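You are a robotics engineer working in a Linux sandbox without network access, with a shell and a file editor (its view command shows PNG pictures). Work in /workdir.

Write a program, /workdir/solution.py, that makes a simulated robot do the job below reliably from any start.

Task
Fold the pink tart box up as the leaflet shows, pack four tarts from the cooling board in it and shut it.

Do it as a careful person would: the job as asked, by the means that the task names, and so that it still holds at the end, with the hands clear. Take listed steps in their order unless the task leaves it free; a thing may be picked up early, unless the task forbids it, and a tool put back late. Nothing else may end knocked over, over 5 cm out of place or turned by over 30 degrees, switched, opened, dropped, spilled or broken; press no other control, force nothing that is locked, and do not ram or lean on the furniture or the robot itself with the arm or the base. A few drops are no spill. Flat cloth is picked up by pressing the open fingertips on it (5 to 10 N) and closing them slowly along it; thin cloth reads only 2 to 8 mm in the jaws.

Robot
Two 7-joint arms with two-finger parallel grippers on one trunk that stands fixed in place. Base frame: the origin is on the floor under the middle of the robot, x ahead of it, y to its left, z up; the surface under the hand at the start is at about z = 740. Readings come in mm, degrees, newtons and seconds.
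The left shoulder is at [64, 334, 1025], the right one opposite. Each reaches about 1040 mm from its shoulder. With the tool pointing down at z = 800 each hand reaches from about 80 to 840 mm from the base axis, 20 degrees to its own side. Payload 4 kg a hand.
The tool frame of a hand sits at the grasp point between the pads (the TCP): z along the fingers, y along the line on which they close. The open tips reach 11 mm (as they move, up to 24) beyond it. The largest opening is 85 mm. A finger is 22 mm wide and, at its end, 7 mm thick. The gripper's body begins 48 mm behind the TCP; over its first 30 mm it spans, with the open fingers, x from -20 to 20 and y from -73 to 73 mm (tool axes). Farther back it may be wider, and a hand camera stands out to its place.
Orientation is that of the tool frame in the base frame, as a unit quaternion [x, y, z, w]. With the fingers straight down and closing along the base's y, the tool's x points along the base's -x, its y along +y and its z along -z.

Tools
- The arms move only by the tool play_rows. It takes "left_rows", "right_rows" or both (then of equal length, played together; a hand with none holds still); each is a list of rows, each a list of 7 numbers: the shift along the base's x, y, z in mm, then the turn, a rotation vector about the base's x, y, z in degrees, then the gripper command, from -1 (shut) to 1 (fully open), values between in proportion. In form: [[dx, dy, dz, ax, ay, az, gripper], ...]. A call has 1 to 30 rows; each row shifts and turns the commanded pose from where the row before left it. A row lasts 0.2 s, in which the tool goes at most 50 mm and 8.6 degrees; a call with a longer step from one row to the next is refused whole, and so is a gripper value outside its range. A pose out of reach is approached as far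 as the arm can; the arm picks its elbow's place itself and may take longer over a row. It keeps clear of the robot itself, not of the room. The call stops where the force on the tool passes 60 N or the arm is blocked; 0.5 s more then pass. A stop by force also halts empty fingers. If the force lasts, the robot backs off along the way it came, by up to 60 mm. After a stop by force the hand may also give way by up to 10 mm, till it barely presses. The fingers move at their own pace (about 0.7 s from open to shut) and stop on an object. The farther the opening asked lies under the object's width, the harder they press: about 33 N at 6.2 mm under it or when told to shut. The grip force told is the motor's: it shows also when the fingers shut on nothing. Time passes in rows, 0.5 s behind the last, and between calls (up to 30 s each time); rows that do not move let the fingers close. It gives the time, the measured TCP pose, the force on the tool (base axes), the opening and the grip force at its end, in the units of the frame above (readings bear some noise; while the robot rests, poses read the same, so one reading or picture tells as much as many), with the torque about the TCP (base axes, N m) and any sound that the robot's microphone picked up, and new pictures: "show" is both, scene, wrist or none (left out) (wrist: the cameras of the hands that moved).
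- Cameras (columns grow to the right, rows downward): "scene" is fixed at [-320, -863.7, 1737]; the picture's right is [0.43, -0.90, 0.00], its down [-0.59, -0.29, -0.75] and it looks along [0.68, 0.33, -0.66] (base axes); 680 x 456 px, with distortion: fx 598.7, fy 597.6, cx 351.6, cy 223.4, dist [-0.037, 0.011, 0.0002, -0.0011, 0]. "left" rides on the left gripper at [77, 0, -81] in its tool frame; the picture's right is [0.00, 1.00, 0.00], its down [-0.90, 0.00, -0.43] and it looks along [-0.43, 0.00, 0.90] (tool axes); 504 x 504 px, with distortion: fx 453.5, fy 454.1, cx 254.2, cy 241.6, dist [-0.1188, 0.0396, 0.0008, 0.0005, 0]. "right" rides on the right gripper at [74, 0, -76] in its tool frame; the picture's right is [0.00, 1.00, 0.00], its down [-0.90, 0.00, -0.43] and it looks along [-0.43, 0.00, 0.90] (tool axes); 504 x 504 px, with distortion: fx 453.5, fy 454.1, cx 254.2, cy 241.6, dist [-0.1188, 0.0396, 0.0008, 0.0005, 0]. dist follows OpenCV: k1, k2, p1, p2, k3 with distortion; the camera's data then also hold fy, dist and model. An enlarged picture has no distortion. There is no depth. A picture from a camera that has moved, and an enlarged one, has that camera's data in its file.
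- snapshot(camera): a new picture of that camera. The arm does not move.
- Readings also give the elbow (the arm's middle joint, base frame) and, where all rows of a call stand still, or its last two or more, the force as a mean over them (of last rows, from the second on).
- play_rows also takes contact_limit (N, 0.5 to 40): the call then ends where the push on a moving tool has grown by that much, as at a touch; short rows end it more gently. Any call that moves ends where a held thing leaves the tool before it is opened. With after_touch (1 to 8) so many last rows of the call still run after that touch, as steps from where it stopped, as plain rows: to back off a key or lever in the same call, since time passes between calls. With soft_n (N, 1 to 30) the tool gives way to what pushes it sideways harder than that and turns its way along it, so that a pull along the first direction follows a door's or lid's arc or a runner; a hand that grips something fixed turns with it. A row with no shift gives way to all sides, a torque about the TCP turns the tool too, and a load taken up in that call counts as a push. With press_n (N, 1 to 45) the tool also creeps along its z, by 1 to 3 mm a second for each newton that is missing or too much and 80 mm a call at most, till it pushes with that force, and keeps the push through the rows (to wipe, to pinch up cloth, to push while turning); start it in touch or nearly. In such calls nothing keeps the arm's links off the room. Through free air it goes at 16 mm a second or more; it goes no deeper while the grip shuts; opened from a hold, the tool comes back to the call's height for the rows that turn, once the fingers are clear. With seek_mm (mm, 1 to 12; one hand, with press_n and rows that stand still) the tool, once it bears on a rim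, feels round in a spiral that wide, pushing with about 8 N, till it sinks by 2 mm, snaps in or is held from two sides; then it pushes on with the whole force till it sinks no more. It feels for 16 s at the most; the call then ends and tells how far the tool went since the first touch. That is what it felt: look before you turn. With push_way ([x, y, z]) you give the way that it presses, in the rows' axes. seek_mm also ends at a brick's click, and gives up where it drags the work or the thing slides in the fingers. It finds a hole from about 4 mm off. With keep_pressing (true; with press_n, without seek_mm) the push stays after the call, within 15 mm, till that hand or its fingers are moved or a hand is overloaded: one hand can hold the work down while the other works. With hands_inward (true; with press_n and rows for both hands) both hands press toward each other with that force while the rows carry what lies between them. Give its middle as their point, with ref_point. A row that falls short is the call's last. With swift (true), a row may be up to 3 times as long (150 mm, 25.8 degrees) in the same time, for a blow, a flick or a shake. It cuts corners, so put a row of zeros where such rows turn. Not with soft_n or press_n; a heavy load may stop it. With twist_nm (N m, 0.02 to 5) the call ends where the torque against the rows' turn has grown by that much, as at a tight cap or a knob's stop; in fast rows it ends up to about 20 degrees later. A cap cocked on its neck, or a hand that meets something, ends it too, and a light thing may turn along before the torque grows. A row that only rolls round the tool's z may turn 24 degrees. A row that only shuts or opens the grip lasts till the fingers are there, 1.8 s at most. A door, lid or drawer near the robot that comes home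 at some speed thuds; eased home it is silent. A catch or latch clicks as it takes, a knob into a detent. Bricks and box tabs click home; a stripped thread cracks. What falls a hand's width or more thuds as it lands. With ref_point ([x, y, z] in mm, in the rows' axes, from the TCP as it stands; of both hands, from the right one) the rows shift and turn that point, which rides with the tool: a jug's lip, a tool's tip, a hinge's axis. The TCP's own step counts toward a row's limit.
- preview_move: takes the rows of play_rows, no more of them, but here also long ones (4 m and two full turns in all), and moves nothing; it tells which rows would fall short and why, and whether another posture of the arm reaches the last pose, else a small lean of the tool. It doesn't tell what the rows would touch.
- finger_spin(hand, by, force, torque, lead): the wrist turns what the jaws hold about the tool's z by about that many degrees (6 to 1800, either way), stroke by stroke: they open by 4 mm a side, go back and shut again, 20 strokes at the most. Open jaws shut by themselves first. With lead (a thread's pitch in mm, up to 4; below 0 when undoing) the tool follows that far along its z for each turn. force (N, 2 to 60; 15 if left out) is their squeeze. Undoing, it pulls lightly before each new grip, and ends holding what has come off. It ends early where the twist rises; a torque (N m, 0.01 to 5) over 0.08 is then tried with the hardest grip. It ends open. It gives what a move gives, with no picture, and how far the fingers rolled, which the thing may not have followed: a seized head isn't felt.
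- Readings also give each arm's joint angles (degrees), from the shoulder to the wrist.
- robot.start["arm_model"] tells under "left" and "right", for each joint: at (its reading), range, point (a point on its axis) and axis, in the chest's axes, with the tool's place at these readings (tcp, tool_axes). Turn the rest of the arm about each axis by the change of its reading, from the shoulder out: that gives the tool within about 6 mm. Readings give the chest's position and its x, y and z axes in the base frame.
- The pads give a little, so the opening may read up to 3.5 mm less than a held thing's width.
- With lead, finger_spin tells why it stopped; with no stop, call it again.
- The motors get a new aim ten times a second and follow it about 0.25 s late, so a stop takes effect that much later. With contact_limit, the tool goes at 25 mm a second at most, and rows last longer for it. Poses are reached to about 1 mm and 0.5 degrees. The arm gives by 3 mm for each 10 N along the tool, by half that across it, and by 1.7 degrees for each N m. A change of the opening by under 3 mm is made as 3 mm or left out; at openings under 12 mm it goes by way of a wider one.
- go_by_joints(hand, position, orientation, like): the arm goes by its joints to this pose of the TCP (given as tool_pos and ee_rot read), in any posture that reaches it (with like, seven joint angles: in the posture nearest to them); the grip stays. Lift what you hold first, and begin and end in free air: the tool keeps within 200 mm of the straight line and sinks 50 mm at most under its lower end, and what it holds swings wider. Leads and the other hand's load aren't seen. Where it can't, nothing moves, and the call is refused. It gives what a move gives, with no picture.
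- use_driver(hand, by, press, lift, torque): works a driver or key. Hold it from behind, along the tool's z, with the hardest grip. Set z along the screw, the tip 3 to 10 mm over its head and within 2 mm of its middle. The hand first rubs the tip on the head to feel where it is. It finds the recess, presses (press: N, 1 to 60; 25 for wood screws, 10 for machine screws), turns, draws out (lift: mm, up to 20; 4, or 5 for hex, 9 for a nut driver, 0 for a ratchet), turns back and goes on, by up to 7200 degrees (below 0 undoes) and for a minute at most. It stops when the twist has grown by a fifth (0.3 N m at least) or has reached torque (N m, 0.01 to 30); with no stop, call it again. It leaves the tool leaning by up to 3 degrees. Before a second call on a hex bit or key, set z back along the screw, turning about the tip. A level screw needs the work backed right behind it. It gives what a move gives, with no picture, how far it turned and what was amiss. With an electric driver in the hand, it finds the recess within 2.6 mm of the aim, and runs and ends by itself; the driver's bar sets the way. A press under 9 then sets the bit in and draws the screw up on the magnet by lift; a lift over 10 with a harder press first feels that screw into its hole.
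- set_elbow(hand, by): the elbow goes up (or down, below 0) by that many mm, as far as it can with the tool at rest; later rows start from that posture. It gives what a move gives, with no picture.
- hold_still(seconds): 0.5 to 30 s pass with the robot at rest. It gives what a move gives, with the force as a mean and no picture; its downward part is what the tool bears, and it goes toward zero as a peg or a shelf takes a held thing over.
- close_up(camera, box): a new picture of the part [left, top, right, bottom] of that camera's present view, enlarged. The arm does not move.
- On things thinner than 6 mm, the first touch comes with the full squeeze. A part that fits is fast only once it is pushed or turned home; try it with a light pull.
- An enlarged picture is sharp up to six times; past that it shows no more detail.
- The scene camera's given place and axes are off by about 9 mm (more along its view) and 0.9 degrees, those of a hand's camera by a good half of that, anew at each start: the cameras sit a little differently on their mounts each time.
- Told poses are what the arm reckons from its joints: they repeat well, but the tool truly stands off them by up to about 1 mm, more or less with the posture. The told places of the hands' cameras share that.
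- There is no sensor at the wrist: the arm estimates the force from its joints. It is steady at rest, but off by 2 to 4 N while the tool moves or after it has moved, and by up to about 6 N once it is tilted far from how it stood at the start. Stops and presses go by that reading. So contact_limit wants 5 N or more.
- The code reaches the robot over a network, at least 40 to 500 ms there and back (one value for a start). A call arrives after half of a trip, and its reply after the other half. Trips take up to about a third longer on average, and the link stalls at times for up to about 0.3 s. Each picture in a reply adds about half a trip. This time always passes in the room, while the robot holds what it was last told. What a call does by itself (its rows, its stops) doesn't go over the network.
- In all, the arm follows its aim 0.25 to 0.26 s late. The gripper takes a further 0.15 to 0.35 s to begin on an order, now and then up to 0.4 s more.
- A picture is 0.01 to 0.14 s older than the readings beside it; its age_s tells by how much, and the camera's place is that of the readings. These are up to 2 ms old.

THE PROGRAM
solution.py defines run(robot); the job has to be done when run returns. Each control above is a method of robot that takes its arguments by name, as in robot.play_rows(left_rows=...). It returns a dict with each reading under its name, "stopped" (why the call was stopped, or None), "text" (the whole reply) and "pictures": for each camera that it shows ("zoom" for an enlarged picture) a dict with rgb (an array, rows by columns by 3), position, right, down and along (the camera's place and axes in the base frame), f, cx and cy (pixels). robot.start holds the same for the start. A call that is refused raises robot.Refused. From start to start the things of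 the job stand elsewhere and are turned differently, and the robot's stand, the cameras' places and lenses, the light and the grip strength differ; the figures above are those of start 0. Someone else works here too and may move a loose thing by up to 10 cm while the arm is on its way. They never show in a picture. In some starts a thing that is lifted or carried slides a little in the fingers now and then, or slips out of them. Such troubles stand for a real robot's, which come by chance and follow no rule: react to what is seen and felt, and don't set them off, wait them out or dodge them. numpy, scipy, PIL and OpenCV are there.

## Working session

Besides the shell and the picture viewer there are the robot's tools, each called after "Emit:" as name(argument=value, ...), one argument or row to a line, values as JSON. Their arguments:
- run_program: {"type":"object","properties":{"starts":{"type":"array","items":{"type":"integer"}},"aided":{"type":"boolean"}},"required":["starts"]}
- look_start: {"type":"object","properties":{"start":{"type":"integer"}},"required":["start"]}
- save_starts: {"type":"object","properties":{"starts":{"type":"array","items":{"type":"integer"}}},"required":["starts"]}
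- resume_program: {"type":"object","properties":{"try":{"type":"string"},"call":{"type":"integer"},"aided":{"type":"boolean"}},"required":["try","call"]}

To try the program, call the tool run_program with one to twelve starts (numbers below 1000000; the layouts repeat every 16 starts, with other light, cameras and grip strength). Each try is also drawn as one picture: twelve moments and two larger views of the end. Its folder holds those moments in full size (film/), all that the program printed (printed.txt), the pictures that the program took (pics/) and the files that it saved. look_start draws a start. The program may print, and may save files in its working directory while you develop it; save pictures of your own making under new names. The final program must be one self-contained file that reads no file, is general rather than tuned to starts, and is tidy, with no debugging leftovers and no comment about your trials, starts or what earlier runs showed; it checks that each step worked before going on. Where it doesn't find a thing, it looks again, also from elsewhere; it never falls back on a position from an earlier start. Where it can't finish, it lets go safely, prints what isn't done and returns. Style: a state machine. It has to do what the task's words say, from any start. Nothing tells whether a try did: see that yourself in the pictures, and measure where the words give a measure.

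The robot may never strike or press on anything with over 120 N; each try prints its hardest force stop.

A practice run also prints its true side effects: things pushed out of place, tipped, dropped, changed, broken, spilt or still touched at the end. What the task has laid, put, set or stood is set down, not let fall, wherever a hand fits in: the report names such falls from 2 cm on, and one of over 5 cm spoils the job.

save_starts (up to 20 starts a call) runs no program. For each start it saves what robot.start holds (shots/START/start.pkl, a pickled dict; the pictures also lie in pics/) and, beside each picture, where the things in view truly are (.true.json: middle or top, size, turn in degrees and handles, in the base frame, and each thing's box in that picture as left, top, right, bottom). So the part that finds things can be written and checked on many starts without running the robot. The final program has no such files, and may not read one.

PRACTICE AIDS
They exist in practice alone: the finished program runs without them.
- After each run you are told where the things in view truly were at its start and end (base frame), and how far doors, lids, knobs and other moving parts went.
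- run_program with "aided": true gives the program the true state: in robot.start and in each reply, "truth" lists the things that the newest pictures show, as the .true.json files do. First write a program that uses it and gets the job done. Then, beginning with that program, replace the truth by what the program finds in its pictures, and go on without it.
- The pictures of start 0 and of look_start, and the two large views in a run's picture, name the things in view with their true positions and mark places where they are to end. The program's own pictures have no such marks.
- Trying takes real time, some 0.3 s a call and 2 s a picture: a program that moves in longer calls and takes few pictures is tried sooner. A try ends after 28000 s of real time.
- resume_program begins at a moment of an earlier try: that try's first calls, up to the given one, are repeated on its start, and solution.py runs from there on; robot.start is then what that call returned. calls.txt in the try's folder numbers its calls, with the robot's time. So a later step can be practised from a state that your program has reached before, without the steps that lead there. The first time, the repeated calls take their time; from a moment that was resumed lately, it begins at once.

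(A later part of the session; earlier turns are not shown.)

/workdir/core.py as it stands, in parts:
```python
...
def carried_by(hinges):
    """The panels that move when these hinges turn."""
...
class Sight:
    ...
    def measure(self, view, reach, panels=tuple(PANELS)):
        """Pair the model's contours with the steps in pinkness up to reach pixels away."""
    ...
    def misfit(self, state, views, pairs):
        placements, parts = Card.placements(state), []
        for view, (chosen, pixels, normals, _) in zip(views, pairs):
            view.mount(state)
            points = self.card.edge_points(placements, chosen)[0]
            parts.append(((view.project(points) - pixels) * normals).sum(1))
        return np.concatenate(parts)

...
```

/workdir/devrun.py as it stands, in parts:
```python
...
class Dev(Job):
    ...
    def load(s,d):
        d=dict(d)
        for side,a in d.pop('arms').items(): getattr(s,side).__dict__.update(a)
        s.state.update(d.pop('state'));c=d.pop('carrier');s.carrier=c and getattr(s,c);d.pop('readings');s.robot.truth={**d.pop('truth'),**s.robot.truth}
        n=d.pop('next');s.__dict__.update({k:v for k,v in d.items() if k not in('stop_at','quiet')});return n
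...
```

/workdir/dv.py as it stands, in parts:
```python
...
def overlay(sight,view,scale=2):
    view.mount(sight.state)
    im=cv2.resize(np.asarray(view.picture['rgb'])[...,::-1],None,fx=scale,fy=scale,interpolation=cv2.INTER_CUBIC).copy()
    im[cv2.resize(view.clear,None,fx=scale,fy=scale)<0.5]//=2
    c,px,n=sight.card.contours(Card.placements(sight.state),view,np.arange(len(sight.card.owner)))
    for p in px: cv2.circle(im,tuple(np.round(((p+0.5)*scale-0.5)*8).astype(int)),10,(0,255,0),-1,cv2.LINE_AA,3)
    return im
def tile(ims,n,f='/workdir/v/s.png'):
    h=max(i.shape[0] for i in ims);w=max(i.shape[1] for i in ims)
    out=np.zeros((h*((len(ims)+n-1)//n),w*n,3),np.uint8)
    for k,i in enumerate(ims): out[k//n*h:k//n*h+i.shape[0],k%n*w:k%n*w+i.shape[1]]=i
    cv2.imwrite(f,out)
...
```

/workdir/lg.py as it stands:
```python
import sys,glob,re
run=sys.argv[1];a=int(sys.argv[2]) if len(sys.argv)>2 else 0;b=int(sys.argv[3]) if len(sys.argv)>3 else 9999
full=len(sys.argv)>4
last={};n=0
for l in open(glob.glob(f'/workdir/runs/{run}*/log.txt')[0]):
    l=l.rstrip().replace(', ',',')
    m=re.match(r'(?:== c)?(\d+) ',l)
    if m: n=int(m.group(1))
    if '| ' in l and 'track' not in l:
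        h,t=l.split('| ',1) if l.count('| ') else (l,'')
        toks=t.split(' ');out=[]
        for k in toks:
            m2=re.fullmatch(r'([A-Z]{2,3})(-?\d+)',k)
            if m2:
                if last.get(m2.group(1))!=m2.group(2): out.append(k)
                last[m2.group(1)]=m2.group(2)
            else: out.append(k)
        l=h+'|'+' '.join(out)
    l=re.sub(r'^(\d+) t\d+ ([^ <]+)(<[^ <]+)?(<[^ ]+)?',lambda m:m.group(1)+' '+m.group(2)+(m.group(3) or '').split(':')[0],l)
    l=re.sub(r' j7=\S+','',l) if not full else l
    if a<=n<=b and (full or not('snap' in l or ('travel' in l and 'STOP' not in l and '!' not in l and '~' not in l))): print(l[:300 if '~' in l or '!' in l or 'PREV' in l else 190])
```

```bash
cd /workdir && ls runs | tail -8 && python lg.py 053_start2 140 292 | cut -c1-230
```

```text
049_start9
050_start2
051_start0
052_start0
053_start0
053_start15
053_start2
053_start7
== c140 t265 place_box err[0.6,-0.1,0.3] 0.1  edge -4,59 |
   track True 0.93 0.2s err[0.6,-0.3,0.3] 0.2  | est
146 probe:1077<touch_table R2 tip[-130.6,175.0,10.3] F[1.5,4.4,-1.0] w0.0 |box[0.6,-0.3] 0.2
147 probe:1079<touch_table R3 tip[-130.7,174.7,3.3] F[2.2,5.1,3.4] w0.0 |box[0.6,-0.3] 0.2
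148 place_box:1343 R1 tip[-130.6,174.7,3.2] F[1.8,5.0,1.2] w0.0 |box[0.6,-0.3] 0.2
149 place_box:1344 R7 tip[-88.3,193.9,2.9] F[-0.6,0.7,1.7] w0.0 |box[9.8,-0.5] -6.8
150 place_box:1345 R3 tip[-96.1,190.8,71.4] F[0.8,1.7,-1.1] w0.0 |box[9.8,-0.5] -6.8
   track True 0.93 0.2s err[0.8,0.1,0.3] -0.0  | est
154 place_box:1343 R2 tip[104.7,-49.3,-7.2] F[2.8,1.9,-2.8] w0.0 |box[-0.2,0.3] -0.0
155 place_box:1344 R7 tip[64.4,-68.6,-6.7] F[0.9,1.4,-1.5] w0.0 |box[-33.6,-1.6] -8.0 RS90
156 place_box:1345 R3 tip[73.4,-64.5,63.5] F[1.7,2.7,-2.9] w0.0 |box[-33.6,-1.6] -8.0
   track True 0.92 0.2s err[1.0,0.4,0.3] 0.4  | est
160 probe:1077<touch_table R2 tip[-124.9,-79.4,14.8] F[2.5,4.4,-2.4] w0.0 |box[1.0,0.4] 0.4
161 probe:1079<touch_table R3 tip[-125.5,-80.0,5.0] F[0.6,3.0,2.6] w0.0 |box[1.0,0.4] 0.4
162 place_box:1343 R1 tip[-125.3,-79.9,5.0] F[-0.6,2.1,-0.2] w0.0 |box[1.0,0.4] 0.4
163 place_box:1344 R5 tip[-100.8,-67.7,5.7] F[1.0,1.6,-0.1] w0.0 |box[11.8,8.6] 2.4 LS88
164 place_box:1345 R3 tip[-109.1,-72.2,74.9] F[0.8,2.5,-1.3] w0.0 |box[11.8,8.6] 2.4 LS87
   track True 0.94 0.2s err[0.6,0.0,0.3] 0.4  | est
== c166 t303 fold_back_ears err[0.6,0.0,0.3] 0.4  edge 40,42 |
   track True 0.96 0.2s err[0.3,-0.0,0.3] 0.3  | est
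172 press_down:1113<hold L2 tip[-3.0,-40.8,13.1] F[-1.7,-1.1,-0.6] w0.0 |box[0.3,-0.0] 0.3
173 press_down:1117<hold L6 tip[-2.8,-41.2,9.1] F[8.9,-3.5,32.0] w0.0 |box[0.3,-0.0] 0.3
174 press_down:1119<hold L3 tip[-2.9,-41.2,9.2] F[3.5,-2.4,32.0] w0.0 |box[0.3,-0.0] 0.3
   track True 0.97 0.2s err[0.9,-0.2,0.3] 0.5  | est
178 swing_ear:1221<fold R3 tip[-115.0,98.5,52.1] F[-0.6,3.5,-2.7] w0.0 |box[0.9,-0.2] 0.5
179 swing_ear:1222<fold R1 tip[-115.4,98.5,16.4] F[-0.1,2.7,-2.1] w0.0 |box[0.9,-0.2] 0.5
180 swing_ear:1224<fold R19 tip[-51.4,49.1,16.7] F[1.0,3.0,-2.0] w0.0 |box[0.9,-0.2] 0.5 LS82 LBE157
181 wait:634<swing_ear L0 tip[-2.4,-41.4,9.3] F[1.6,-1.6,31.2] w0.0 |box[0.9,-0.2] 0.5 LS81
182 swing_ear:1227<fold R9 tip[-56.7,109.3,166.9] F[0.7,0.8,-2.8] w0.0 |box[0.9,-0.2] 0.5 LBE92
   track True 0.93 0.5s err[1.2,-0.1,0.3] 0.5  | est LBE91
186 swing_ear:1221<fold R3 tip[120.0,90.5,52.2] F[1.0,4.1,-0.3] w0.0 |box[1.2,-0.1] 0.5
187 swing_ear:1222<fold R1 tip[119.8,90.7,16.1] F[-0.4,3.2,-1.5] w0.0 |box[1.2,-0.1] 0.5
188 swing_ear:1224<fold R19 tip[49.8,48.9,16.7] F[-3.3,3.8,-1.4] w0.0 |box[1.2,-0.1] 0.5 RS87 RBE157
189 wait:634<swing_ear L0 tip[-2.5,-41.0,9.3] F[1.0,-2.4,31.0] w0.0 R0 tip[49.9,49.2,16.4] F[-3.0,4.2,-1.5] w0.0 |box[1.2,0.9] 0.5 RS86
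190 swing_ear:1227<fold R9 tip[55.8,109.5,167.5] F[0.3,3.2,-2.1] w0.0 |box[1.2,0.9] 0.5 RS85 RBE92
   track True 0.91 0.6s err[1.4,0.7,0.3] 0.5  | est RBE92
== c192 t359 roll_front err[1.4,0.7,0.3] 0.5  edge 41,42 |
193 rise:754<park L4 tip[2.0,-41.7,94.3] F[-0.3,0.6,-1.7] w0.0 |box[2.3,-0.3] 0.5
   track True 0.90 0.2s err[1.0,-0.1,0.3] 0.4  | est
199 press_down:1113<hold R2 tip[-20.3,30.2,5.5] F[-1.0,2.3,-0.6] w0.0 |box[1.0,-0.1] 0.4
200 press_down:1117<hold R6 tip[-20.7,29.8,2.7] F[8.5,9.4,28.3] w0.0 |box[0.0,-0.1] 0.4
201 press_down:1119<hold R3 tip[-20.8,29.8,2.7] F[2.4,4.9,25.5] w0.0 |box[0.0,-0.1] 0.4
   track True 0.98 0.3s err[0.7,0.1,0.3] 0.3  | est
206 raise_wall:1245<roll_front L3 tip[103.2,-121.4,-35.3] F[-0.4,1.7,0.0] w0.0 |box[0.7,0.1] 0.3
207 raise_wall:1246<roll_front L1 tip[64.1,-121.6,-34.4] F[2.2,-1.2,0.4] w0.0 |box[0.7,0.1] 0.3
208 raise_wall:1248<roll_front L21 tip[54.0,-127.4,47.7] F[3.4,-0.5,-4.0] w0.0 |box[-3.3,-2.9] -1.7 FW71 WT4 IW3 LFE85 RS82 RFE86
209 wait:634<raise_wall R0 tip[-23.0,27.9,2.4] F[0.0,2.3,26.7] w0.0 |box[-3.3,-2.9] -2.7 FW72
210 raise_wall:1250<roll_front L7 tip[113.4,-137.1,69.4] F[-1.2,-0.4,-2.0] w0.0 |box[-3.3,-2.9] -2.7 FW32 LFE84 RFE77
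211 rise:754<look L2 tip[113.5,-137.6,114.5] F[-1.3,0.7,-1.9] w0.0 |box[-3.3,-2.9] -2.7 LFE83
   track True 0.84 0.9s err[0.3,-0.7,0.3] -0.3 FW92/32 | est FW92
216 roll_front:1395 L3 tip[10.2,-168.5,48.0] F[-0.6,-0.6,-1.1] w43.7 |box[0.3,-0.7] -0.3
217 roll_front:1396 L18 tip[10.5,-68.4,46.1] F[-1.7,-2.3,-3.3] w44.0 |box[0.3,-0.7] -0.3 FW84 LFE88 RS80 RFE88
218 roll_front:1398 L6 tip[10.6,-63.7,38.5] F[1.1,-0.9,11.4] w40.3 |box[0.3,-0.7] -0.3 FW90 WT7 IW6 LFE90 RFE90
219 roll_front:1398 L4 tip[10.4,-66.8,34.4] F[2.9,1.6,23.9] w34.4 |box[0.3,-0.7] -0.3 FW89 WT12 IW13 LFE89 RFE89
220 roll_front:1398 L4 tip[9.5,-78.5,32.0] F[8.0,-7.2,41.0] w31.6 |box[0.3,0.3] -0.3 FW75 WT14 IW27 LFE86 RFE86
221 roll_front:1398 L3 tip[9.7,-86.4,31.5] F[8.0,-12.2,40.7] w22.3 |box[-0.7,0.3] -0.3 FW70 WT16 IW23 LFE85 RFE85
222 roll_front:1399 L4 tip[9.7,-81.3,35.9] F[13.3,-5.6,45.9] w4.3 |box[-0.7,0.3] -0.3 FW90 WT-3 IW7 LFE90 RS78 RFE90
223 roll_front:1402 L6 tip[9.3,-83.4,35.7] F[7.3,-9.1,44.5] w4.3 |box[-0.7,0.3] -0.3 FW86 WT-5 IW8 LFE89 RFE89
224 roll_front:1402 L5 tip[9.4,-86.1,35.6] F[5.6,-10.3,42.4] w4.0 |box[-0.7,0.3] -0.3 FW82 LFE88 RFE87
225 roll_front:1402 L6 tip[9.4,-84.0,35.7] F[5.6,-5.4,44.0] w4.0 |box[-0.7,0.3] -0.3 FW85 WT-3 RFE88
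226 roll_front:1402 L5 tip[9.1,-81.7,35.8] F[6.8,-3.7,46.4] w4.0 |box[-0.8,1.3] -0.3 FW89 LFE89 RFE89
227 roll_front:1403 L5 tip[30.8,-79.2,83.3] F[-0.6,0.3,-2.1] w35.3 |box[-0.8,1.3] -0.3 FW74 WT3 IW12 LFE86 RFE85
229 roll_front:1408 L1 tip[-12.7,-80.1,76.2] F[-2.0,-0.8,-1.9] w3.1 |box[-2.0,10.3] -0.3 FW80 IW9 LS80 LBE91 LFE87 RBE91 RFE87 STOP stopped in row 1 (left hand): the force on the tool passed
FAILURE roll_front the left arm stopped: stopped in row 1 (left hand): the force on the tool passed its limit at 60 N (the readings are from after the stop); the commanded pose is now the me
230 withdraw:1632<recover L2 tip[-12.1,-79.7,77.0] F[-0.5,0.2,-2.1] w31.9 |box[-2.0,10.3] -0.3 FW70 WT2 IW10 LFE85 RFE84
231 withdraw:1634<recover L4 tip[20.1,-78.7,128.6] F[-0.5,1.2,-2.9] w31.9 |box[-2.0,10.3] -0.3 FW50 LFE84 RFE78
232 rise:754<withdraw L2 tip[19.5,-79.7,179.8] F[0.8,0.5,-1.3] w31.9 |box[-2.0,10.3] -0.3 LFE83
233 rise:754<withdraw R5 tip[-22.2,31.3,173.9] F[1.0,4.5,-2.2] w0.0 |box[-2.0,10.3] -0.3
== c235 t443 roll_front err[-2.0,10.3,0.3] -0.3 FW92/50 IW0/10 RS83/78 edge 48,40 |
   track True 0.72 0.7s err[0.4,0.5,0.3] -0.4 FW92/50 IW0/10 | est
240 press_down:1113<hold R2 tip[-19.9,30.1,5.7] F[-0.9,2.6,-0.7] w0.0 |box[0.4,0.5] -0.4
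241 press_down:1117<hold R6 tip[-21.0,29.3,2.4] F[9.0,9.7,28.1] w0.0 |box[-0.5,-0.5] -0.4
242 press_down:1119<hold R3 tip[-21.0,29.2,2.4] F[4.6,5.4,26.7] w0.0 |box[-0.5,-0.5] -0.4
   track True 0.81 0.2s err[0.8,0.0,0.3] -0.1 FW92/50 IW0/10 | est
247 roll_front:1395 L3 tip[10.0,-167.8,48.7] F[-0.5,-1.7,-1.4] w44.3 |box[-0.2,0.0] -0.1
248 roll_front:1396 L18 tip[8.5,-66.8,49.4] F[-2.2,-3.4,3.3] w43.7 |box[-0.2,0.0] -0.1 FW94 WT49 IW24 LS79 LFE117 RFE112
249 roll_front:1398 L6 tip[6.1,-62.3,46.0] F[0.4,0.1,21.4] w45.6 |box[-0.2,0.0] -0.1 FW93 WT41 IW48 LS80 LFE114 RS80
250 roll_front:1398 L4 tip[6.1,-70.2,30.0] F[-3.5,-3.8,9.5] w39.7 |box[-0.2,0.0] -0.1 FW91 WT44 IW46 LS81 LFE97 RS81 RFE97
251 roll_front:1398 L4 tip[5.6,-72.4,21.8] F[-5.2,-2.8,14.2] w39.1 |box[-0.2,0.0] -0.1 FW90 WT47 IW51 LS82 LFE96 RS82 RFE95
252 roll_front:1398 L3 tip[5.6,-73.8,20.7] F[-6.7,0.8,11.4] w38.8 |box[-0.2,0.0] -0.1 FW88 WT48 IW54 LFE93 RFE93
253 roll_front:1399 L4 tip[5.6,-76.3,20.2] F[-7.6,0.6,11.0] w38.8 |box[-0.2,0.0] -0.1 FW85 WT50 IW56 LFE89 RFE89
254 roll_front:1402 L6 tip[6.3,-75.8,20.0] F[-8.4,0.4,6.2] w38.4 |box[-0.2,0.0] -0.1 FW83 IW54 LFE88 RFE88
255 roll_front:1402 L5 tip[6.6,-77.0,20.7] F[-8.1,0.4,6.5] w38.4 |box[0.8,0.0] -0.1 FW79 WT51 LFE87 RFE87
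256 roll_front:1402 L6 tip[6.9,-78.6,19.6] F[-6.1,-1.2,7.5] w38.4 |box[0.8,0.0] -0.1 FW80 WT53 IW56 LS84 LFE88 RS84 RFE88
257 roll_front:1402 L5 tip[7.0,-79.1,19.0] F[-6.5,-0.2,7.8] w38.1 |box[0.8,0.0] -0.1 FW82 WT55 IW57
258 roll_front:1403 L5 tip[9.5,-76.3,25.7] F[-0.4,-1.4,5.1] w40.0 |box[0.8,-1.0] -0.1 FW88 WT51 IW45 LFE91 RFE91 STOP stopped in row 1 (left hand): the held thing left the tool; the commande
259 roll_front:1403 L4 tip[30.3,-79.9,82.0] F[0.7,0.3,-0.4] w35.6 |box[0.8,-1.0] 0.9 FW53 WT30 IW30 LFE84 RFE83
261 roll_front:1408 L1 tip[-10.8,-77.5,56.2] F[-2.2,1.6,4.4] w0.0 |box[0.8,-1.0] 0.9 FW38 WT60 IW60 RS86 RFE80
262 roll_front:1409 L10 tip[-10.7,-77.2,55.3] F[0.5,2.5,12.6] w0.0 |box[0.8,-1.0] -0.1 FW37 IW61 LS85 LFE85 RFE81
263 rise:754<roll_front L2 tip[-8.7,-78.3,80.7] F[0.3,1.2,-1.8] w0.0 |box[0.8,-1.0] -0.1 FW53 WT32 IW33 LFE84 RS85 RFE83
265 roll_front:1408 L1 tip[-51.2,-79.1,52.4] F[-1.6,0.6,-1.7] w0.0 |box[-0.2,-1.0] -0.1 FW47 RFE82
266 roll_front:1409 L10 tip[-50.1,-76.8,41.3] F[6.0,1.3,14.9] w0.0 |box[-0.2,-1.0] -0.1 FW34 LS87 LFE81 RFE78
267 rise:754<roll_front L2 tip[-51.2,-78.4,82.1] F[-2.7,-0.4,-1.2] w0.0 |box[-0.2,-1.0] -0.1 FW40 LS86 RS84 RFE79
269 roll_front:1408 L1 tip[30.5,-77.9,52.6] F[-0.1,-1.3,0.5] w0.0 |box[-0.2,-1.0] -0.1
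270 roll_front:1409 L10 tip[24.5,-79.7,35.9] F[-7.5,-0.9,12.1] w0.0 |box[-0.2,-1.0] -0.1 RS92 RFE77
271 rise:754<roll_front L3 tip[30.9,-78.9,80.9] F[-0.7,1.0,-0.9] w0.0 |box[-0.2,-1.0] 0.9 FW18 RS87 RFE76
272 rise:754<look L2 tip[31.2,-78.9,108.8] F[-0.2,1.2,-1.8] w0.0 |box[-0.2,-1.0] 0.9
   track True 0.69 4.5s err[0.2,0.9,0.3] 0.4 FW55/18 WT42/32 IW96/33 LFE89/81 RFE90/76 | est FW55 WT42 IW96
FAILURE roll_front the tabs did not catch in their slots
275 rise:754<withdraw R5 tip[-14.3,35.6,154.2] F[-1.2,3.7,-1.9] w0.0 |box[1.2,1.9] -0.6
277 travel:728<park L4 tip[137.1,-46.9,180.8] F[-1.6,1.2,-1.5] w85.2 |box[1.2,1.9] -0.6 !left hand out of reach,approached as far as the arm can: row 1 (row 1: the arm would meet the robot's body; short by 8.0 mm and 2.0 degrees)
278 travel:728<park L3 tip[138.1,-47.0,181.3] F[-1.6,1.5,-0.6] w85.2 |box[1.2,1.9] -0.6 !left hand out of reach,approached as far as the arm can: row 1 (row 1: the arm would meet the robot's body; short by 32.0 mm and 6.0 degrees)
279 travel:728<park L3 tip[138.0,-47.0,181.3] F[-1.6,1.5,-0.6] w85.2 |box[1.2,1.9] -0.6 !left hand out of reach,approached as far as the arm can: row 1 (row 1: the arm would meet the robot's body; short by 32.0 mm and 6.0 degrees)
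== c279 t514 roll_front err[1.2,1.9,0.3] -0.6 FW55/18 WT42/32 IW96/33 LFE89/81 RFE90/76 edge 52,45 |
280 travel:728<park L3 tip[138.0,-47.0,181.3] F[-1.6,1.5,-0.6] w85.2 |box[1.2,1.9] -0.6 !left hand out of reach,approached as far as the arm can: row 1 (row 1: the arm would meet the robot's body; short by 32.0 mm and 6.0 degrees)
281 travel:728<park L3 tip[138.0,-47.0,181.3] F[-1.6,1.5,-0.6] w85.2 |box[1.2,1.9] -0.6 !left hand out of reach,approached as far as the arm can: row 1 (row 1: the arm would meet the robot's body; short by 32.0 mm and 6.0 degrees)
282 travel:728<park L3 tip[138.0,-47.0,181.3] F[-1.6,1.5,-0.6] w85.2 |box[1.2,1.9] -0.6 !left hand out of reach,approached as far as the arm can: row 1 (row 1: the arm would meet the robot's body; short by 32.0 mm and 6.0 degrees)
FAILURE roll_front the left arm stopped: out of reach
283 rise:754<withdraw L2 tip[138.1,-47.3,192.2] F[1.4,1.0,-2.4] w85.2 |box[1.2,1.9] -0.6
284 travel:728<park L3 tip[138.1,-47.3,192.1] F[1.4,1.0,-2.3] w85.2 |box[1.2,1.9] -0.6 !left hand out of reach,approached as far as the arm can: row 1 (row 1: the arm would meet the robot's body; short by 35.0 mm and 6.0 degrees)
285 travel:728<park L3 tip[138.1,-47.2,192.1] F[1.4,1.0,-2.3] w85.2 |box[1.2,1.9] -0.6 !left hand out of reach,approached as far as the arm can: row 1 (row 1: the arm would meet the robot's body; short by 35.0 mm and 6.0 degrees)
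286 travel:728<park L3 tip[138.1,-47.2,192.1] F[1.3,1.0,-2.3] w85.2 |box[1.2,1.9] -0.6 !left hand out of reach,approached as far as the arm can: row 1 (row 1: the arm would meet the robot's body; short by 35.0 mm and 6.0 degrees)
== c286 t520 roll_front err[1.2,1.9,0.3] -0.6 FW55/18 WT42/32 IW96/33 LFE89/81 RFE90/76 edge 52,45 |
287 travel:728<park L3 tip[138.1,-47.2,192.1] F[1.4,1.0,-2.4] w85.2 |box[1.2,1.9] -0.6 !left hand out of reach,approached as far as the arm can: row 1 (row 1: the arm would meet the robot's body; short by 35.0 mm and 6.0 degrees)
288 travel:728<park L3 tip[138.1,-47.2,192.1] F[1.4,1.0,-2.4] w85.2 |box[1.2,1.9] -0.6 !left hand out of reach,approached as far as the arm can: row 1 (row 1: the arm would meet the robot's body; short by 35.0 mm and 6.0 degrees)
289 travel:728<park L3 tip[138.1,-47.2,192.1] F[1.3,0.9,-2.4] w85.2 |box[1.2,1.9] -0.6 !left hand out of reach,approached as far as the arm can: row 1 (row 1: the arm would meet the robot's body; short by 35.0 mm and 6.0 degrees)
FAILURE roll_front the left arm stopped: out of reach
290 travel:728<park L3 tip[138.1,-47.2,192.1] F[1.3,1.0,-2.4] w85.2 |box[1.2,1.9] -0.6 !left hand out of reach,approached as far as the arm can: row 1 (row 1: the arm would meet the robot's body; short by 35.0 mm and 6.0 degrees)
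291 travel:728<park L3 tip[138.1,-47.3,192.1] F[1.4,1.0,-2.4] w85.2 |box[1.2,1.9] -0.6 !left hand out of reach,approached as far as the arm can: row 1 (row 1: the arm would meet the robot's body; short by 35.0 mm and 6.0 degrees)
292 travel:728<park L3 tip[138.1,-47.2,192.1] F[1.3,1.0,-2.4] w85.2 |box[1.2,1.9] -0.6 !left hand out of reach,approached as far as the arm can: row 1 (row 1: the arm would meet the robot's body; short by 35.0 mm and 6.0 degrees)
```

```bash
cd /workdir && grep -n "raise_wall\|roll_front" runs/053_start0/log.txt | grep -v "travel\|snap" | cut -c1-250 | head -24; grep -n "^20[3-9] \|^210 " runs/053_start2/log.txt | cut -c1-220
```

```text
159:== c140 t271 roll_front err[0.2, -0.2, 0.9] -0.1  edge 46,47 | LS86 LBE91 LFE82 RS85 RBE94 RFE82
166:147 t283 press_down:1113<hold:1108<roll_front:1384 R2 tip[-19.8, 30.4, 4.7] F[0.1, -0.6, 1.6] w0.0 j7=4/40/18/112/-22/32/-15,el607 | box[0.1, 0.1] 0.4 LS86 LBE91 LFE82 RS85 RBE94 RFE80
167:148 t285 press_down:1117<hold:1108<roll_front:1384 R6 tip[-20.3, 30.0, 2.5] F[5.5, 2.9, 27.7] w0.0 j7=4/40/18/112/-23/31/-14,el606 | box[0.1, 0.1] 0.4 LS86 LBE91 LFE82 RS85 RBE94 RFE80
168:149 t286 press_down:1119<hold:1108<roll_front:1384 R3 tip[-20.4, 29.9, 2.5] F[3.8, 0.7, 28.7] w0.0 j7=3/40/18/112/-23/30/-14,el606 | box[0.1, 0.1] 0.4 LS86 LBE91 LFE82 RS85 RBE94 RFE80
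173:154 t291 raise_wall:1245<roll_front:1387 L3 tip[103.4, -123.5, -34.9] F[-1.5, -0.1, -0.8] w0.0 j7=63/62/13/108/-3/-38/-14,el483 | box[-0.4, -0.1] 0.4 LS86 LBE91 LFE82 RS85 RBE94 RFE80
174:155 t294 raise_wall:1246<roll_front:1387 L1 tip[62.9, -123.8, -34.7] F[0.8, -1.5, -0.3] w0.0 j7=62/63/14/100/-1/-31/-16,el474 | box[-0.4, -0.1] 0.4 LS86 LBE91 LFE82 RS85 RBE94 RFE80
175:156 t297 raise_wall:1248<roll_front:1387 L17 tip[52.2, -98.9, 38.8] F[-1.5, -7.6, -2.9] w0.0 j7=66/55/16/99/-3/-21/-15,el527 | box[-3.9, -0.7] -1.6 FW91 LS85 LBE91 LFE90 RS84 RBE94 RFE90
176:157 t302 wait:634<raise_wall:1249<roll_front:1387 L0 tip[52.3, -98.9, 39.0] F[-1.1, -7.5, -2.6] w0.0 j7=66/55/16/99/-3/-21/-15,el527 R0 tip[-23.2, 29.4, 2.6] F[-0.2, 1.3, 28.5] w0.0 j7=3/40/18/112/-23/30/-14,el606 | box[-3.9, -0.7] -1.6 FW91 LS85
177:158 t304 raise_wall:1250<roll_front:1387 L7 tip[113.7, -137.8, 78.3] F[-1.5, 0.4, -0.1] w0.0 j7=62/45/14/113/2/-27/-14,el579 | box[-3.9, -0.7] -1.6 FW50 LS85 LBE91 LFE83 RS84 RBE94 RFE82
178:159 t305 rise:754<look:1006<roll_front:1388 L2 tip[113.3, -137.1, 115.1] F[-1.6, 0.2, -1.5] w0.0 j7=62/40/14/113/2/-22/-14,el604 | box[-3.9, -0.7] -1.6 FW50 LS85 LBE91 LFE83 RS84 RBE94 RFE82
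183:164 t312 roll_front:1395 L3 tip[11.5, -168.3, 47.4] F[-1.5, -1.2, -1.9] w43.7 j7=7/84/-61/55/7/40/13,el331 | box[-0.4, 0.1] -0.2 FW50 LS85 LBE91 LFE83 RS84 RBE94 RFE82
184:165 t316 roll_front:1396 L18 tip[10.2, -67.8, 49.8] F[-1.6, -4.3, 3.1] w43.2 j7=28/66/-36/67/11/23/-7,el463 | box[-0.4, 0.1] -0.2 FW92 WT62 IW11 LS84 LBE91 LFE104 RS83 RBE94 RFE101
185:166 t319 roll_front:1398 L6 tip[8.4, -64.6, 43.5] F[0.7, -3.6, 11.6] w43.2 j7=44/60/-16/66/16/24/-19,el498 | box[-0.4, 0.1] -0.2 FW91 WT64 IW32 LS85 LBE91 LFE100 RS85 RBE94 RFE100
186:167 t320 roll_front:1398 L4 tip[9.0, -67.7, 33.2] F[1.6, -1.7, 2.8] w35.1 j7=53/60/-5/65/20/26/-25,el497 | box[-0.4, 0.1] -0.2 FW91 WT98 IW32 LS90 LBE91 LFE92 RS90 RBE94 RFE92 STOP stopped in row 4 (left hand): the held thing left the tool; the c
187:168 t322 roll_front:1398 L6 tip[7.8, -69.0, 18.3] F[-1.7, -2.5, 0.8] w29.9 j7=54/61/-4/65/20/25/-25,el488 | box[-0.4, 0.1] -0.2 FW90 WT97 IW48 LS90 LBE91 LFE91 RS90 RBE94 RFE91 STOP stopped in row 6 (left hand): the held thing left the tool; the 
188:169 t323 roll_front:1398 L4 tip[7.6, -73.6, 16.8] F[-2.4, 2.4, 5.4] w22.1 j7=52/61/-6/65/20/25/-24,el488 | box[-0.4, 0.1] -0.2 FW88 WT96 IW63 LS90 LBE91 LFE90 RS90 RBE94 RFE90
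189:170 t325 roll_front:1399 L4 tip[7.7, -77.0, 18.1] F[-2.3, 0.4, 4.9] w15.1 j7=52/61/-6/65/19/26/-23,el488 | box[-0.4, 0.1] -0.2 FW89 WT75 IW95 LS90 LBE91 LFE90 RS90 RBE94 RFE90
190:171 t327 roll_front:1402 L6 tip[7.7, -78.4, 18.0] F[-1.3, -0.2, 5.9] w11.7 j7=47/61/-11/66/18/24/-20,el488 | box[-0.4, 0.1] -0.2 FW90 WT70 IW106 LS90 LBE91 LFE90 RS90 RBE94 RFE90
191:172 t329 roll_front:1402 L5 tip[7.7, -77.9, 18.2] F[-1.4, 4.6, 5.7] w13.3 j7=44/62/-15/66/17/23/-18,el486 | box[-0.4, 0.1] -0.2 FW89 WT68 IW106 LS90 LBE91 LFE90 RS90 RBE94 RFE90
192:173 t330 roll_front:1402 L6 tip[7.8, -78.5, 17.9] F[-1.2, 3.4, 5.8] w11.7 j7=48/61/-10/66/18/24/-20,el488 | box[-0.4, 0.1] -0.2 FW90 WT70 IW106 LS90 LBE91 LFE90 RS90 RBE94 RFE90
193:174 t332 roll_front:1402 L5 tip[7.4, -79.7, 17.6] F[-3.9, 1.0, 3.4] w9.1 j7=52/61/-5/65/20/25/-23,el489 | box[0.3, -0.6] -0.2 FW90 WT71 IW109 LS90 LBE91 LFE90 RS90 RBE94 RFE90
194:175 t335 roll_front:1403 L5 tip[30.7, -80.9, 83.9] F[-0.2, -0.6, -0.2] w35.1 j7=52/53/-6/69/19/30/-22,el538 | box[0.3, -0.6] -0.2 FW90 WT75 IW104 LS90 LBE91 LFE90 RS90 RBE94 RFE90
196:177 t338 roll_front:1408 L1 tip[-10.0, -77.9, 53.3] F[-0.9, 0.3, 0.8] w0.0 j7=52/61/-7/58/18/32/-21,el492 | box[0.3, -0.6] -0.2 FW89 WT82 IW98 LS90 LBE91 LFE90 RS90 RBE94 RFE90 !heard: click, click
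197:178 t341 roll_front:1409 L10 tip[-11.4, -76.9, 51.1] F[5.0, -0.9, 13.8] w0.0 j7=52/61/-6/59/18/31/-21,el491 | box[0.3, -0.6] -0.2 FW90 WT82 IW97 LS90 LBE91 LFE90 RS90 RBE94 RFE90
232:203 t375 look:1009<roll_front:1385 snap left | box[0.0, -0.1] 0.4 LS81 LBE92 LFE83 RS85 RBE92 RFE77
234:205 t380 travel:728<approach:1051<raise_wall:1244 L5 tip[113.8, -127.7, 56.8] F[-0.8, -0.6, 0.0] w0.0 j7=-96/-50/-143/136/-80/-23/-5,el553 | box[0.7, 0.1] 0.3 LS81 LBE92 LFE83 RS85 RBE92 RFE77
235:206 t381 raise_wall:1245<roll_front:1387 L3 tip[103.2, -121.4, -35.3] F[-0.4, 1.7, 0.0] w0.0 j7=-104/-65/-154/131/-65/-29/-29,el461 | box[0.7, 0.1] 0.3 LS81 LBE92 LFE83 RS85 RBE92 RFE77
236:207 t384 raise_wall:1246<roll_front:1387 L1 tip[64.1, -121.6, -34.4] F[2.2, -1.2, 0.4] w0.0 j7=-108/-65/-151/128/-61/-28/-26,el462 | box[0.7, 0.1] 0.3 LS81 LBE92 LFE83 RS85 RBE92 RFE77
237:208 t388 raise_wall:1248<roll_front:1387 L21 tip[54.0, -127.4, 47.7] F[3.4, -0.5, -4.0] w0.0 j7=-102/-54/-138/130/-68/-17/-11,el529 | box[-3.3, -2.9] -1.7 FW71 WT4 IW3 LS81 LBE92 LFE85 RS82 RBE92 RFE86
238:209 t393 wait:634<raise_wall:1249<roll_front:1387 R0 tip[-23.0, 27.9, 2.4] F[0.0, 2.3, 26.7] w0.0 j7=32/58/-7/66/8/55/-40,el510 | box[-3.3, -2.9] -2.7 FW72 WT4 IW3 LS81 LBE92 LFE85 RS82 RBE92 RFE86
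239:210 t395 raise_wall:1250<roll_front:1387 L7 tip[113.4, -137.1, 69.4] F[-1.2, -0.4, -2.0] w0.0 j7=-92/-50/-135/138/-73/-17/-10,el551 | box[-3.3, -2.9] -2.7 FW32 LS81 LBE92 LFE84 RS82 RBE92 RFE77
```

View /workdir/v/top.png

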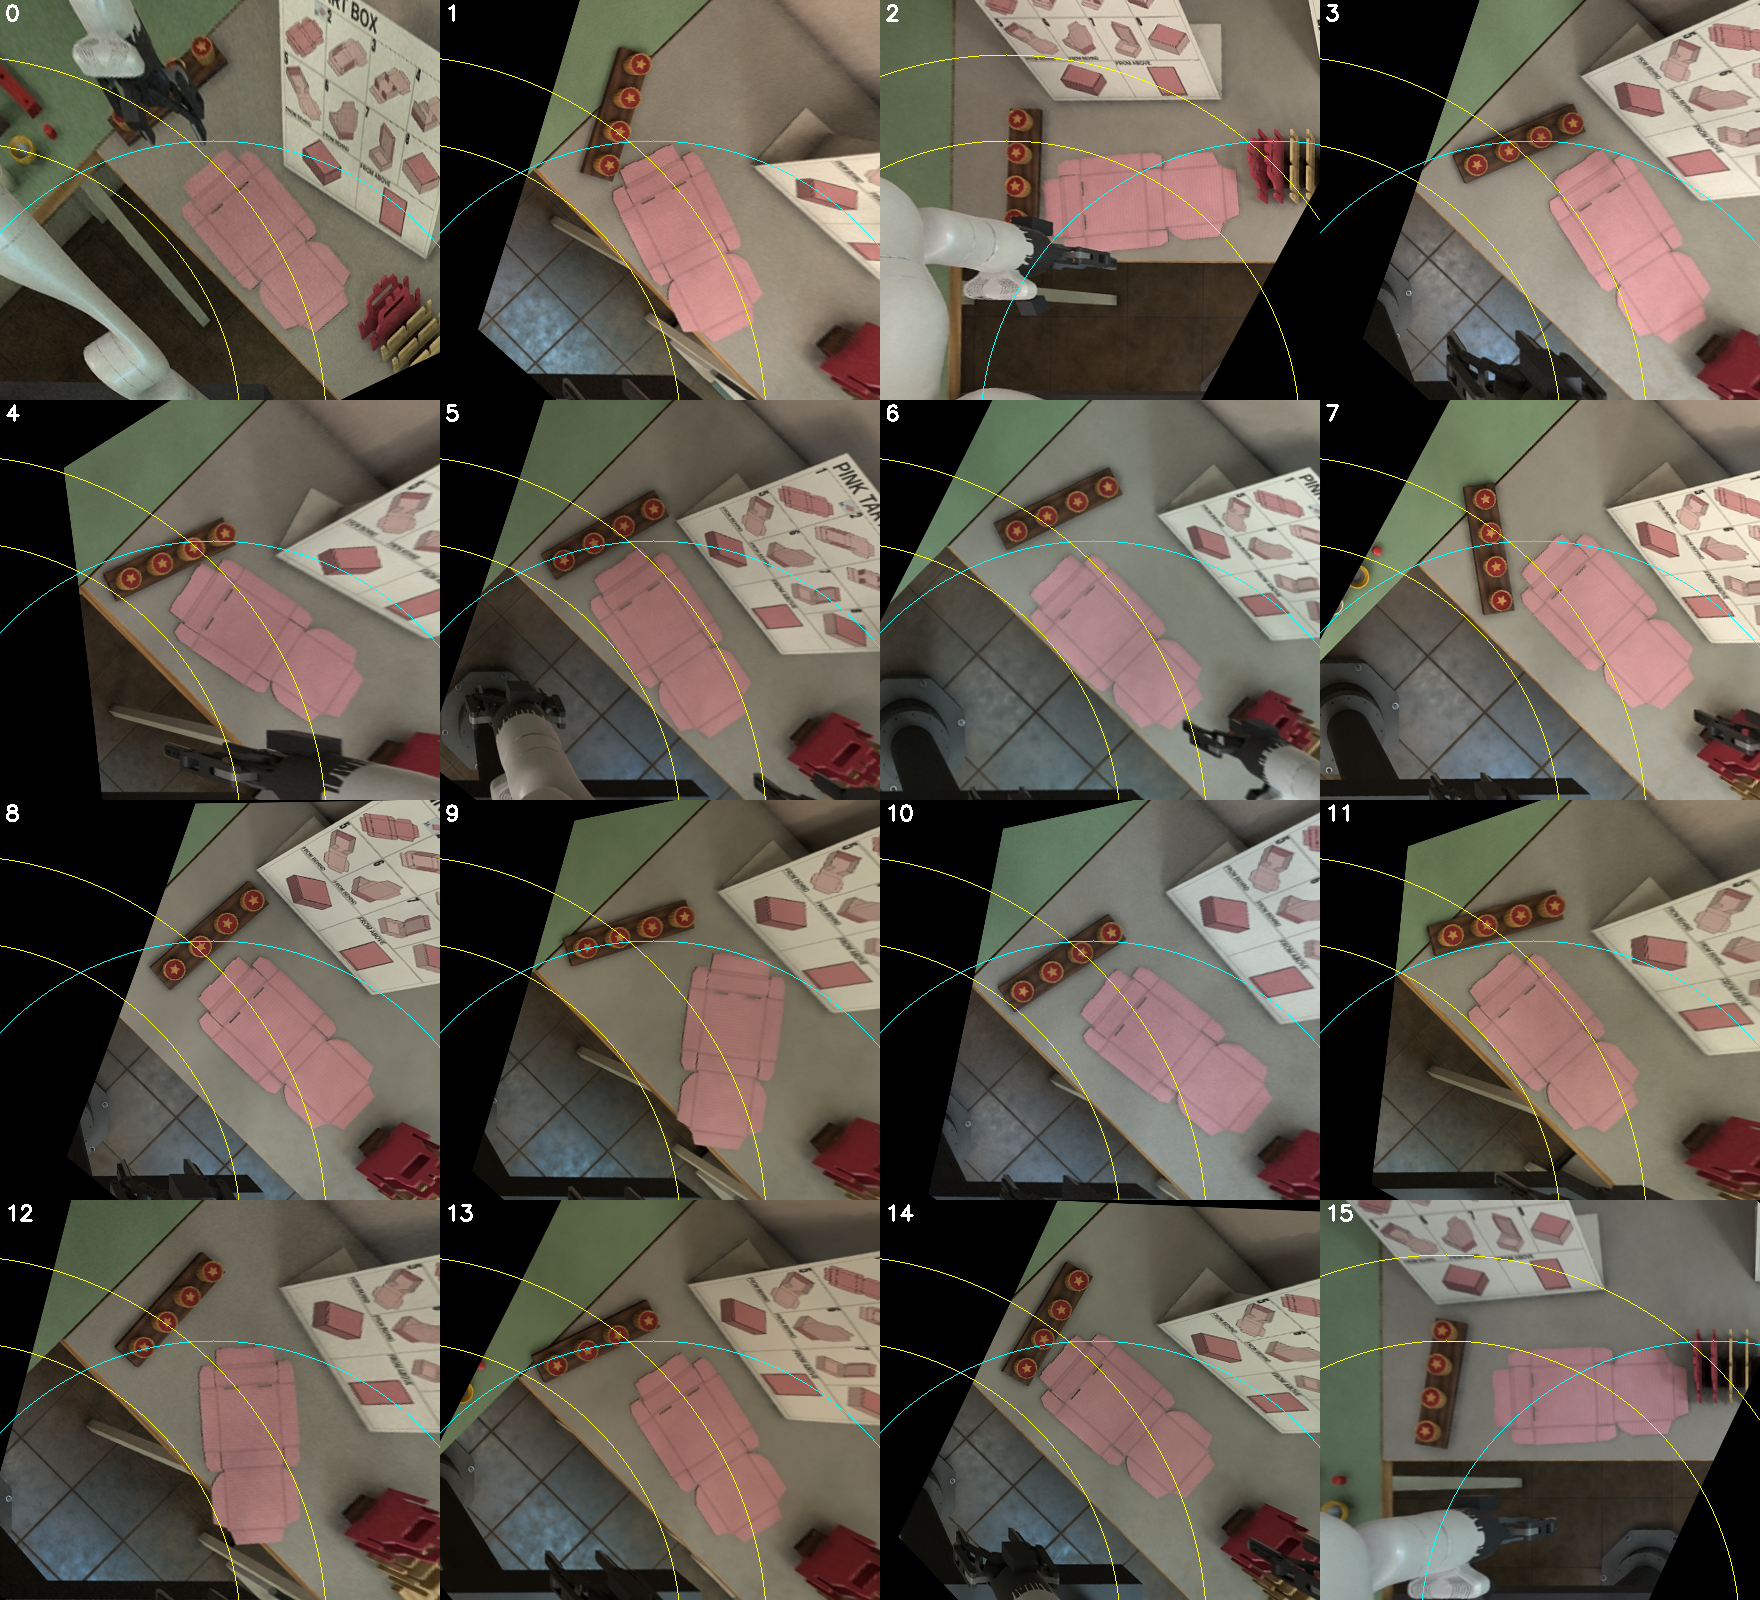

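```bash
cd /workdir && ls runs/053_start2 | head -30 | tr '\n' ' '; python - <<'E'
import json,glob
for s in (2,15):
    seen={}
    for f in glob.glob(f'shots/{s}/pics/*.true.json'):
        d=json.load(open(f))
        d=d if isinstance(d,list) else d.get('things',d)
        for t in d:
            if 'pink tart box ' in t['name']: continue
            seen[(t['name'],tuple(t.get('centre',t.get('top',[]))))]=(t.get('size'),t.get('yaw'))
    print(s)
    for k,v in seen.items(): print('  ',k,v)
E
```

```text
calls.txt film film.png log.txt pics printed.txt scan_0019.pkl scan_0027.pkl scan_0035.pkl scan_0049.pkl scan_0056.pkl scan_0073.pkl scan_0077.pkl scan_0084.pkl scan_0093.pkl scan_0111.pkl scan_0119.pkl scan_0127.pkl scan_0135.pkl scan_0139.pkl scan_0144.pkl scan_0152.pkl scan_0158.pkl scan_0166.pkl scan_0169.pkl scan_0176.pkl scan_0184.pkl scan_0192.pkl scan_0196.pkl scan_0203.pkl 2
   ('pink tart box', (645.0, 78.0, 741.0)) ([153.0, 163.0, 3.0], -175.0)
   ('tart', (762.0, 302.0, 759.0)) ([53.0, 53.0, 18.0], 126.0)
   ('tart', (679.0, 304.0, 759.0)) ([53.0, 53.0, 18.0], 163.0)
   ('tart', (596.0, 305.0, 759.0)) ([53.0, 53.0, 18.0], -160.0)
   ('tart', (845.0, 301.0, 759.0)) ([53.0, 53.0, 18.0], 89.0)
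15
   ('pink tart box', (663.0, 34.0, 741.0)) ([153.0, 163.0, 3.0], -178.0)
   ('tart', (734.0, 330.0, 759.0)) ([53.0, 53.0, 18.0], 117.0)
   ('tart', (570.0, 358.0, 759.0)) ([53.0, 53.0, 18.0], -169.0)
   ('tart', (815.0, 316.0, 759.0)) ([53.0, 53.0, 18.0], 80.0)
   ('tart', (652.0, 344.0, 759.0)) ([53.0, 53.0, 18.0], 154.0)
   ('spindle cap', (450.0, 590.0, 748.0)) ([22.0, 22.0, 17.0], 0.0)
   ('juice strainer', (370.0, 585.0, 753.0)) ([57.0, 57.0, 26.0], 0.0)
   ('cooling board', (692.0, 337.0, 745.0)) ([76.0, 320.0, 10.0], 80.0)
   ('press spindle', (370.0, 700.0, 782.0)) ([30.0, 30.0, 77.0], 0.0)
   ('spindle holder', (370.0, 700.0, 762.0)) ([44.0, 44.0, 45.0], 0.0)
```

```bash
cd /workdir && python - <<'E'
import pickle,numpy as np
for s in range(16):
    d=pickle.load(open(f'shots/{s}/start.pkl','rb'))
    print(s,np.round(d['left_tool_pos']).astype(int),np.round(d['left_joint angles']).astype(int),np.round(d['right_tool_pos']).astype(int),np.round(d['right_joint angles']).astype(int))
for side in('left','right'):
    m=d['arm_model'][side]
    for k in m: print(side,k,np.round(m[k],2).tolist())
E
grep -h "j7=" runs/053_start2/log.txt | grep " L[0-9]" | grep "travel\|turn_wrist" | sed -E 's/^([0-9]+) t[0-9]+ ([^ ]+) .*(tip\[[^]]*\]).*(j7=[^ ]+).*/\1 \2 \3 \4/' | sed -E 's/:[0-9]+//g' | head -24
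```

```text
0 [ 376    4 1024] [ 45  21  -1  84   0  75 134] [ 471 -414 1019] [  33   25   66   93  -24   77 -144]
1 [457  46 995] [ 23  28 -20  81  10  73 136] [ 464 -445 1024] [  27   24   63   92  -22   77 -141]
2 [ 450  304 1077] [-46  40 -94  87  40  95 135] [ 451  -90 1036] [ 12  24 -29  81  12  78 138]
3 [ 543   -6 1067] [ 31  42 -10  42   6  96 142] [ 466 -570  974] [ -13   27   27   88  -13   68 -138]
4 [375 -31 980] [ 51  26   4  85  -2  69 133] [ 487 -574  991] [ -12   29   29   82  -14   73 -138]
5 [ 537   79 1011] [ 12  36 -30  66  18  82 140] [ 424 -340 1070] [-58  33 -92  92  33  89 145]
6 [ 375   27 1049] [ 40  18  -5  84   2  78 135] [ 474 -410 1000] [  32   27   65   95  -25   74 -143]
7 [ 376  -12 1014] [ 32  25 -24  83  10  74 124] [ 512 -468 1055] [  17   29   58   78  -24   86 -141]
8 [ 454  -75 1082] [ 47  37   3  48  -2  95 135] [ 465 -631 1011] [ -23   29   23   76  -11   77 -134]
9 [376 -12 990] [ 39  25 -12  86   5  70 128] [ 447 -605 1062] [ -17   24   30   76  -12   84 -134]
10 [ 376  -19 1031] [ 33  25 -24  80  10  78 124] [ 381 -460 1065] [   3    5   28   98   -2   77 -154]
11 [ 377   -7 1030] [ 31  24 -24  81  10  77 125] [ 496 -475 1036] [  15   27   54   83  -22   81 -141]
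12 [ 376   -6 1005] [ 31  25 -24  85  10  73 124] [ 494 -567 1017] [  -7   29   35   78  -16   78 -137]
13 [458  43 986] [ 25  29 -18  81   9  72 137] [ 428 -458 1072] [  29   16   64   91  -15   82 -143]
14 [458  42 980] [ 25  29 -17  82   9  70 137] [ 474 -425 1029] [  30   25   64   91  -23   78 -143]
15 [ 464  426 1054] [  32   23   66   89  -21   82 -144] [ 374  -44 1023] [ 36  18  -9  90   3  73 135]
left at [31.72, 22.59, 65.95, 89.23, -20.78, 81.63, -144.47]
left range [[-175.0, 175.0], [-126.0, 126.0], [-175.0, 175.0], [2.0, 145.0], [-175.0, 175.0], [-117.0, 117.0], [-175.0, 175.0]]
left point [[60.0, 330.0, -128.4], [62.8, 334.6, 0.0], [134.9, 297.5, 194.2], [206.9, 250.0, 386.2], [377.8, 365.0, 354.0], [463.1, 425.9, 338.7], [463.4, 425.9, 171.2]]
left axis [[0.0, 0.0, -1.0], [0.53, 0.85, 0.0], [0.33, -0.2, 0.92], [-0.5, 0.79, 0.35], [0.8, 0.58, -0.14], [-0.58, 0.81, -0.0], [0.0, 0.0, -1.0]]
1 travel<stand_aside<find_box tip[302.9, 148.4, 299.3] j7=-106/17/-149/121/13/54/-11,el689
43 travel<calibrate tip[123.9, -50.1, 194.2] j7=-102/-14/-148/136/87/24/-128,el693
45 travel<calibrate tip[124.2, 40.2, 193.9] j7=-93/-23/-148/124/68/27/-119,el672
47 travel<park<calibrate tip[183.9, -72.5, 141.6] j7=-91/-22/-145/138/67/26/-133,el674
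55 travel<look<fold_right_side tip[124.3, -19.8, 194.4] j7=-92/-18/-140/133/83/23/-130,el683
58 travel<park<approach tip[183.2, -72.1, 140.4] j7=-92/-22/-144/138/67/25/-132,el673
60 turn_wrist_over<approach<lift_from_below tip[183.5, -71.7, 140.9] j7=-89/-23/-141/138/-114/-24/48,el671
61 travel<approach<lift_from_below tip[156.5, -10.1, 62.8] j7=-90/-46/-154/134/-83/-31/1,el578
72 travel<look<fold tip[123.5, -19.6, 193.9] j7=-93/-18/-142/134/-94/-23/48,el683
76 travel<look<hold tip[124.6, 44.8, 193.8] j7=-94/-23/-149/124/-111/-28/61,el671
79 travel<approach<hold tip[-3.8, 42.7, 99.8] j7=-116/-41/-157/104/-129/-26/72,el600
138 travel<look<hold tip[124.2, -44.3, 193.6] j7=-91/-24/-148/123/-123/-38/58,el669
140 travel<park<recover tip[182.9, -69.6, 140.8] j7=-86/-26/-151/131/-124/-33/49,el663
142 travel<approach<stand_aside tip[198.5, -133.8, 299.4] j7=-81/21/-134/120/-156/-57/154,el678
168 travel<look<hold tip[124.3, -45.0, 194.3] j7=-76/-25/-117/134/-106/-12/59,el665
171 travel<approach<hold tip[-2.9, -42.2, 99.8] j7=-117/-44/-120/128/-120/41/110,el585
194 travel<park<hold tip[175.7, -74.6, 130.7] j7=-71/-33/-119/135/-147/-16/78,el634
202 travel<look<roll_front tip[122.7, -60.6, 194.4] j7=-73/-26/-108/135/-131/-6/87,el660
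205 travel<approach<raise_wall tip[113.8, -127.7, 56.8] j7=-96/-50/-143/136/-80/-23/-5,el553
212 travel<look<roll_front tip[123.4, -60.1, 194.2] j7=-88/-18/-133/136/-90/-20/45,el683
215 travel<approach<roll_front tip[80.4, -198.3, 73.8] j7=-175/-65/-120/133/87/-108/-70,el456
228 travel<roll_front tip[-9.1, -79.7, 82.1] j7=-110/-52/-111/116/94/-35/-128,el540
235 travel<park<recover tip[176.0, -73.2, 131.4] j7=-85/-105/-38/137/101/-101/-155,el174
243 travel<look<roll_front tip[123.8, -60.3, 194.8] j7=-90/-94/-42/135/91/-96/-136,el253Traceback (most recent call last):
  File "<stdin>", line 7, in <module>
    return _wrapfunc(a, 'round', decimals=decimals, out=out)
    return _wrapit(obj, method, *args, **kwds)
    result = getattr(arr, method)(*args, **kwds)
numpy._core._exceptions._UFuncOutputCastingError: Cannot cast ufunc 'multiply' output from dtype('float64') to dtype('bool') with casting rule 'same_kind'
```

```bash
cd /workdir && cat t5.py; python - <<'E'
from dv import *
s,v,t,d=load('053_start2',213)
st,scans=pickle.load(open('runs/053_start2/scan_0213.pkl','rb'))
s.state.update(st)
ims=[]
for a in (0,10,20,26,30,32,34,38,50,60,70,80,88):
    s.state['front wall']=a
    pair=s.measure(v,3,carried_by(['front wall']))
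    close=np.exp(-0.5*(s.misfit(s.state,[v],[pair])/2.5)**2).sum()
    print(a,round(close,1),pair[3],end=' | ')
    if a in(32,88): ims.append(overlay(s,v,1.4))
print({k:round(t[k]-st[k],1) for k in t if abs(t[k]-st[k])>1})
tile(ims,2)
E
```

```text
from dv import *
import time
from multiprocessing import Pool
def one(a):
    run,n=a;out=[]
    rng=np.random.default_rng(n)
    for mag in (0,6,6,15,40,90):
        s,v,t,d=load(run,n)
        s.state.update({k:t[k]+rng.normal(0,2)*(abs(t[k])>2) for k in HINGES})
        h=rng.uniform(0,360)
        s.state.update(x=t['x']+mag*cos_sin(h)[0],y=t['y']+mag*cos_sin(h)[1],yaw=t['yaw']+rng.normal(0,mag/6))
        ok=s.track(v)
        out.append(f"{s.share:.2f}/{np.hypot(s.state['x']-t['x'],s.state['y']-t['y']):4.1f}/{wrap(s.state['yaw']-t['yaw']):4.1f}")
    return f'{run} {n} {d["camera"][0]} '+'  '.join(out)
if __name__=='__main__':
    jobs=[(r,int(f[-8:-4])) for r in sys.argv[1:] for f in sorted(glob.glob(f'runs/{r}*/view_*.pkl'))]
    with Pool(4) as p:
        for l in p.imap(one,jobs): print(l)
0 4.3 86 | 10 20.8 114 | 20 29.3 113 | 26 32.6 113 | 30 30.7 112 | 32 26.6 112 | 34 21.0 112 | 38 8.1 97 | 50 17.3 82 | 60 9.4 75 | 70 4.0 65 | 80 3.4 63 | 88 13.3 50 | {'front wall': -18.5, 'wall top': 1.3, 'inner wall': 1.3, 'right side': np.float64(-4.0), 'right back ear': np.float64(-1.4), 'x': np.float64(3.3), 'y': np.float64(2.9), 'yaw': np.float64(357.3)}
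```

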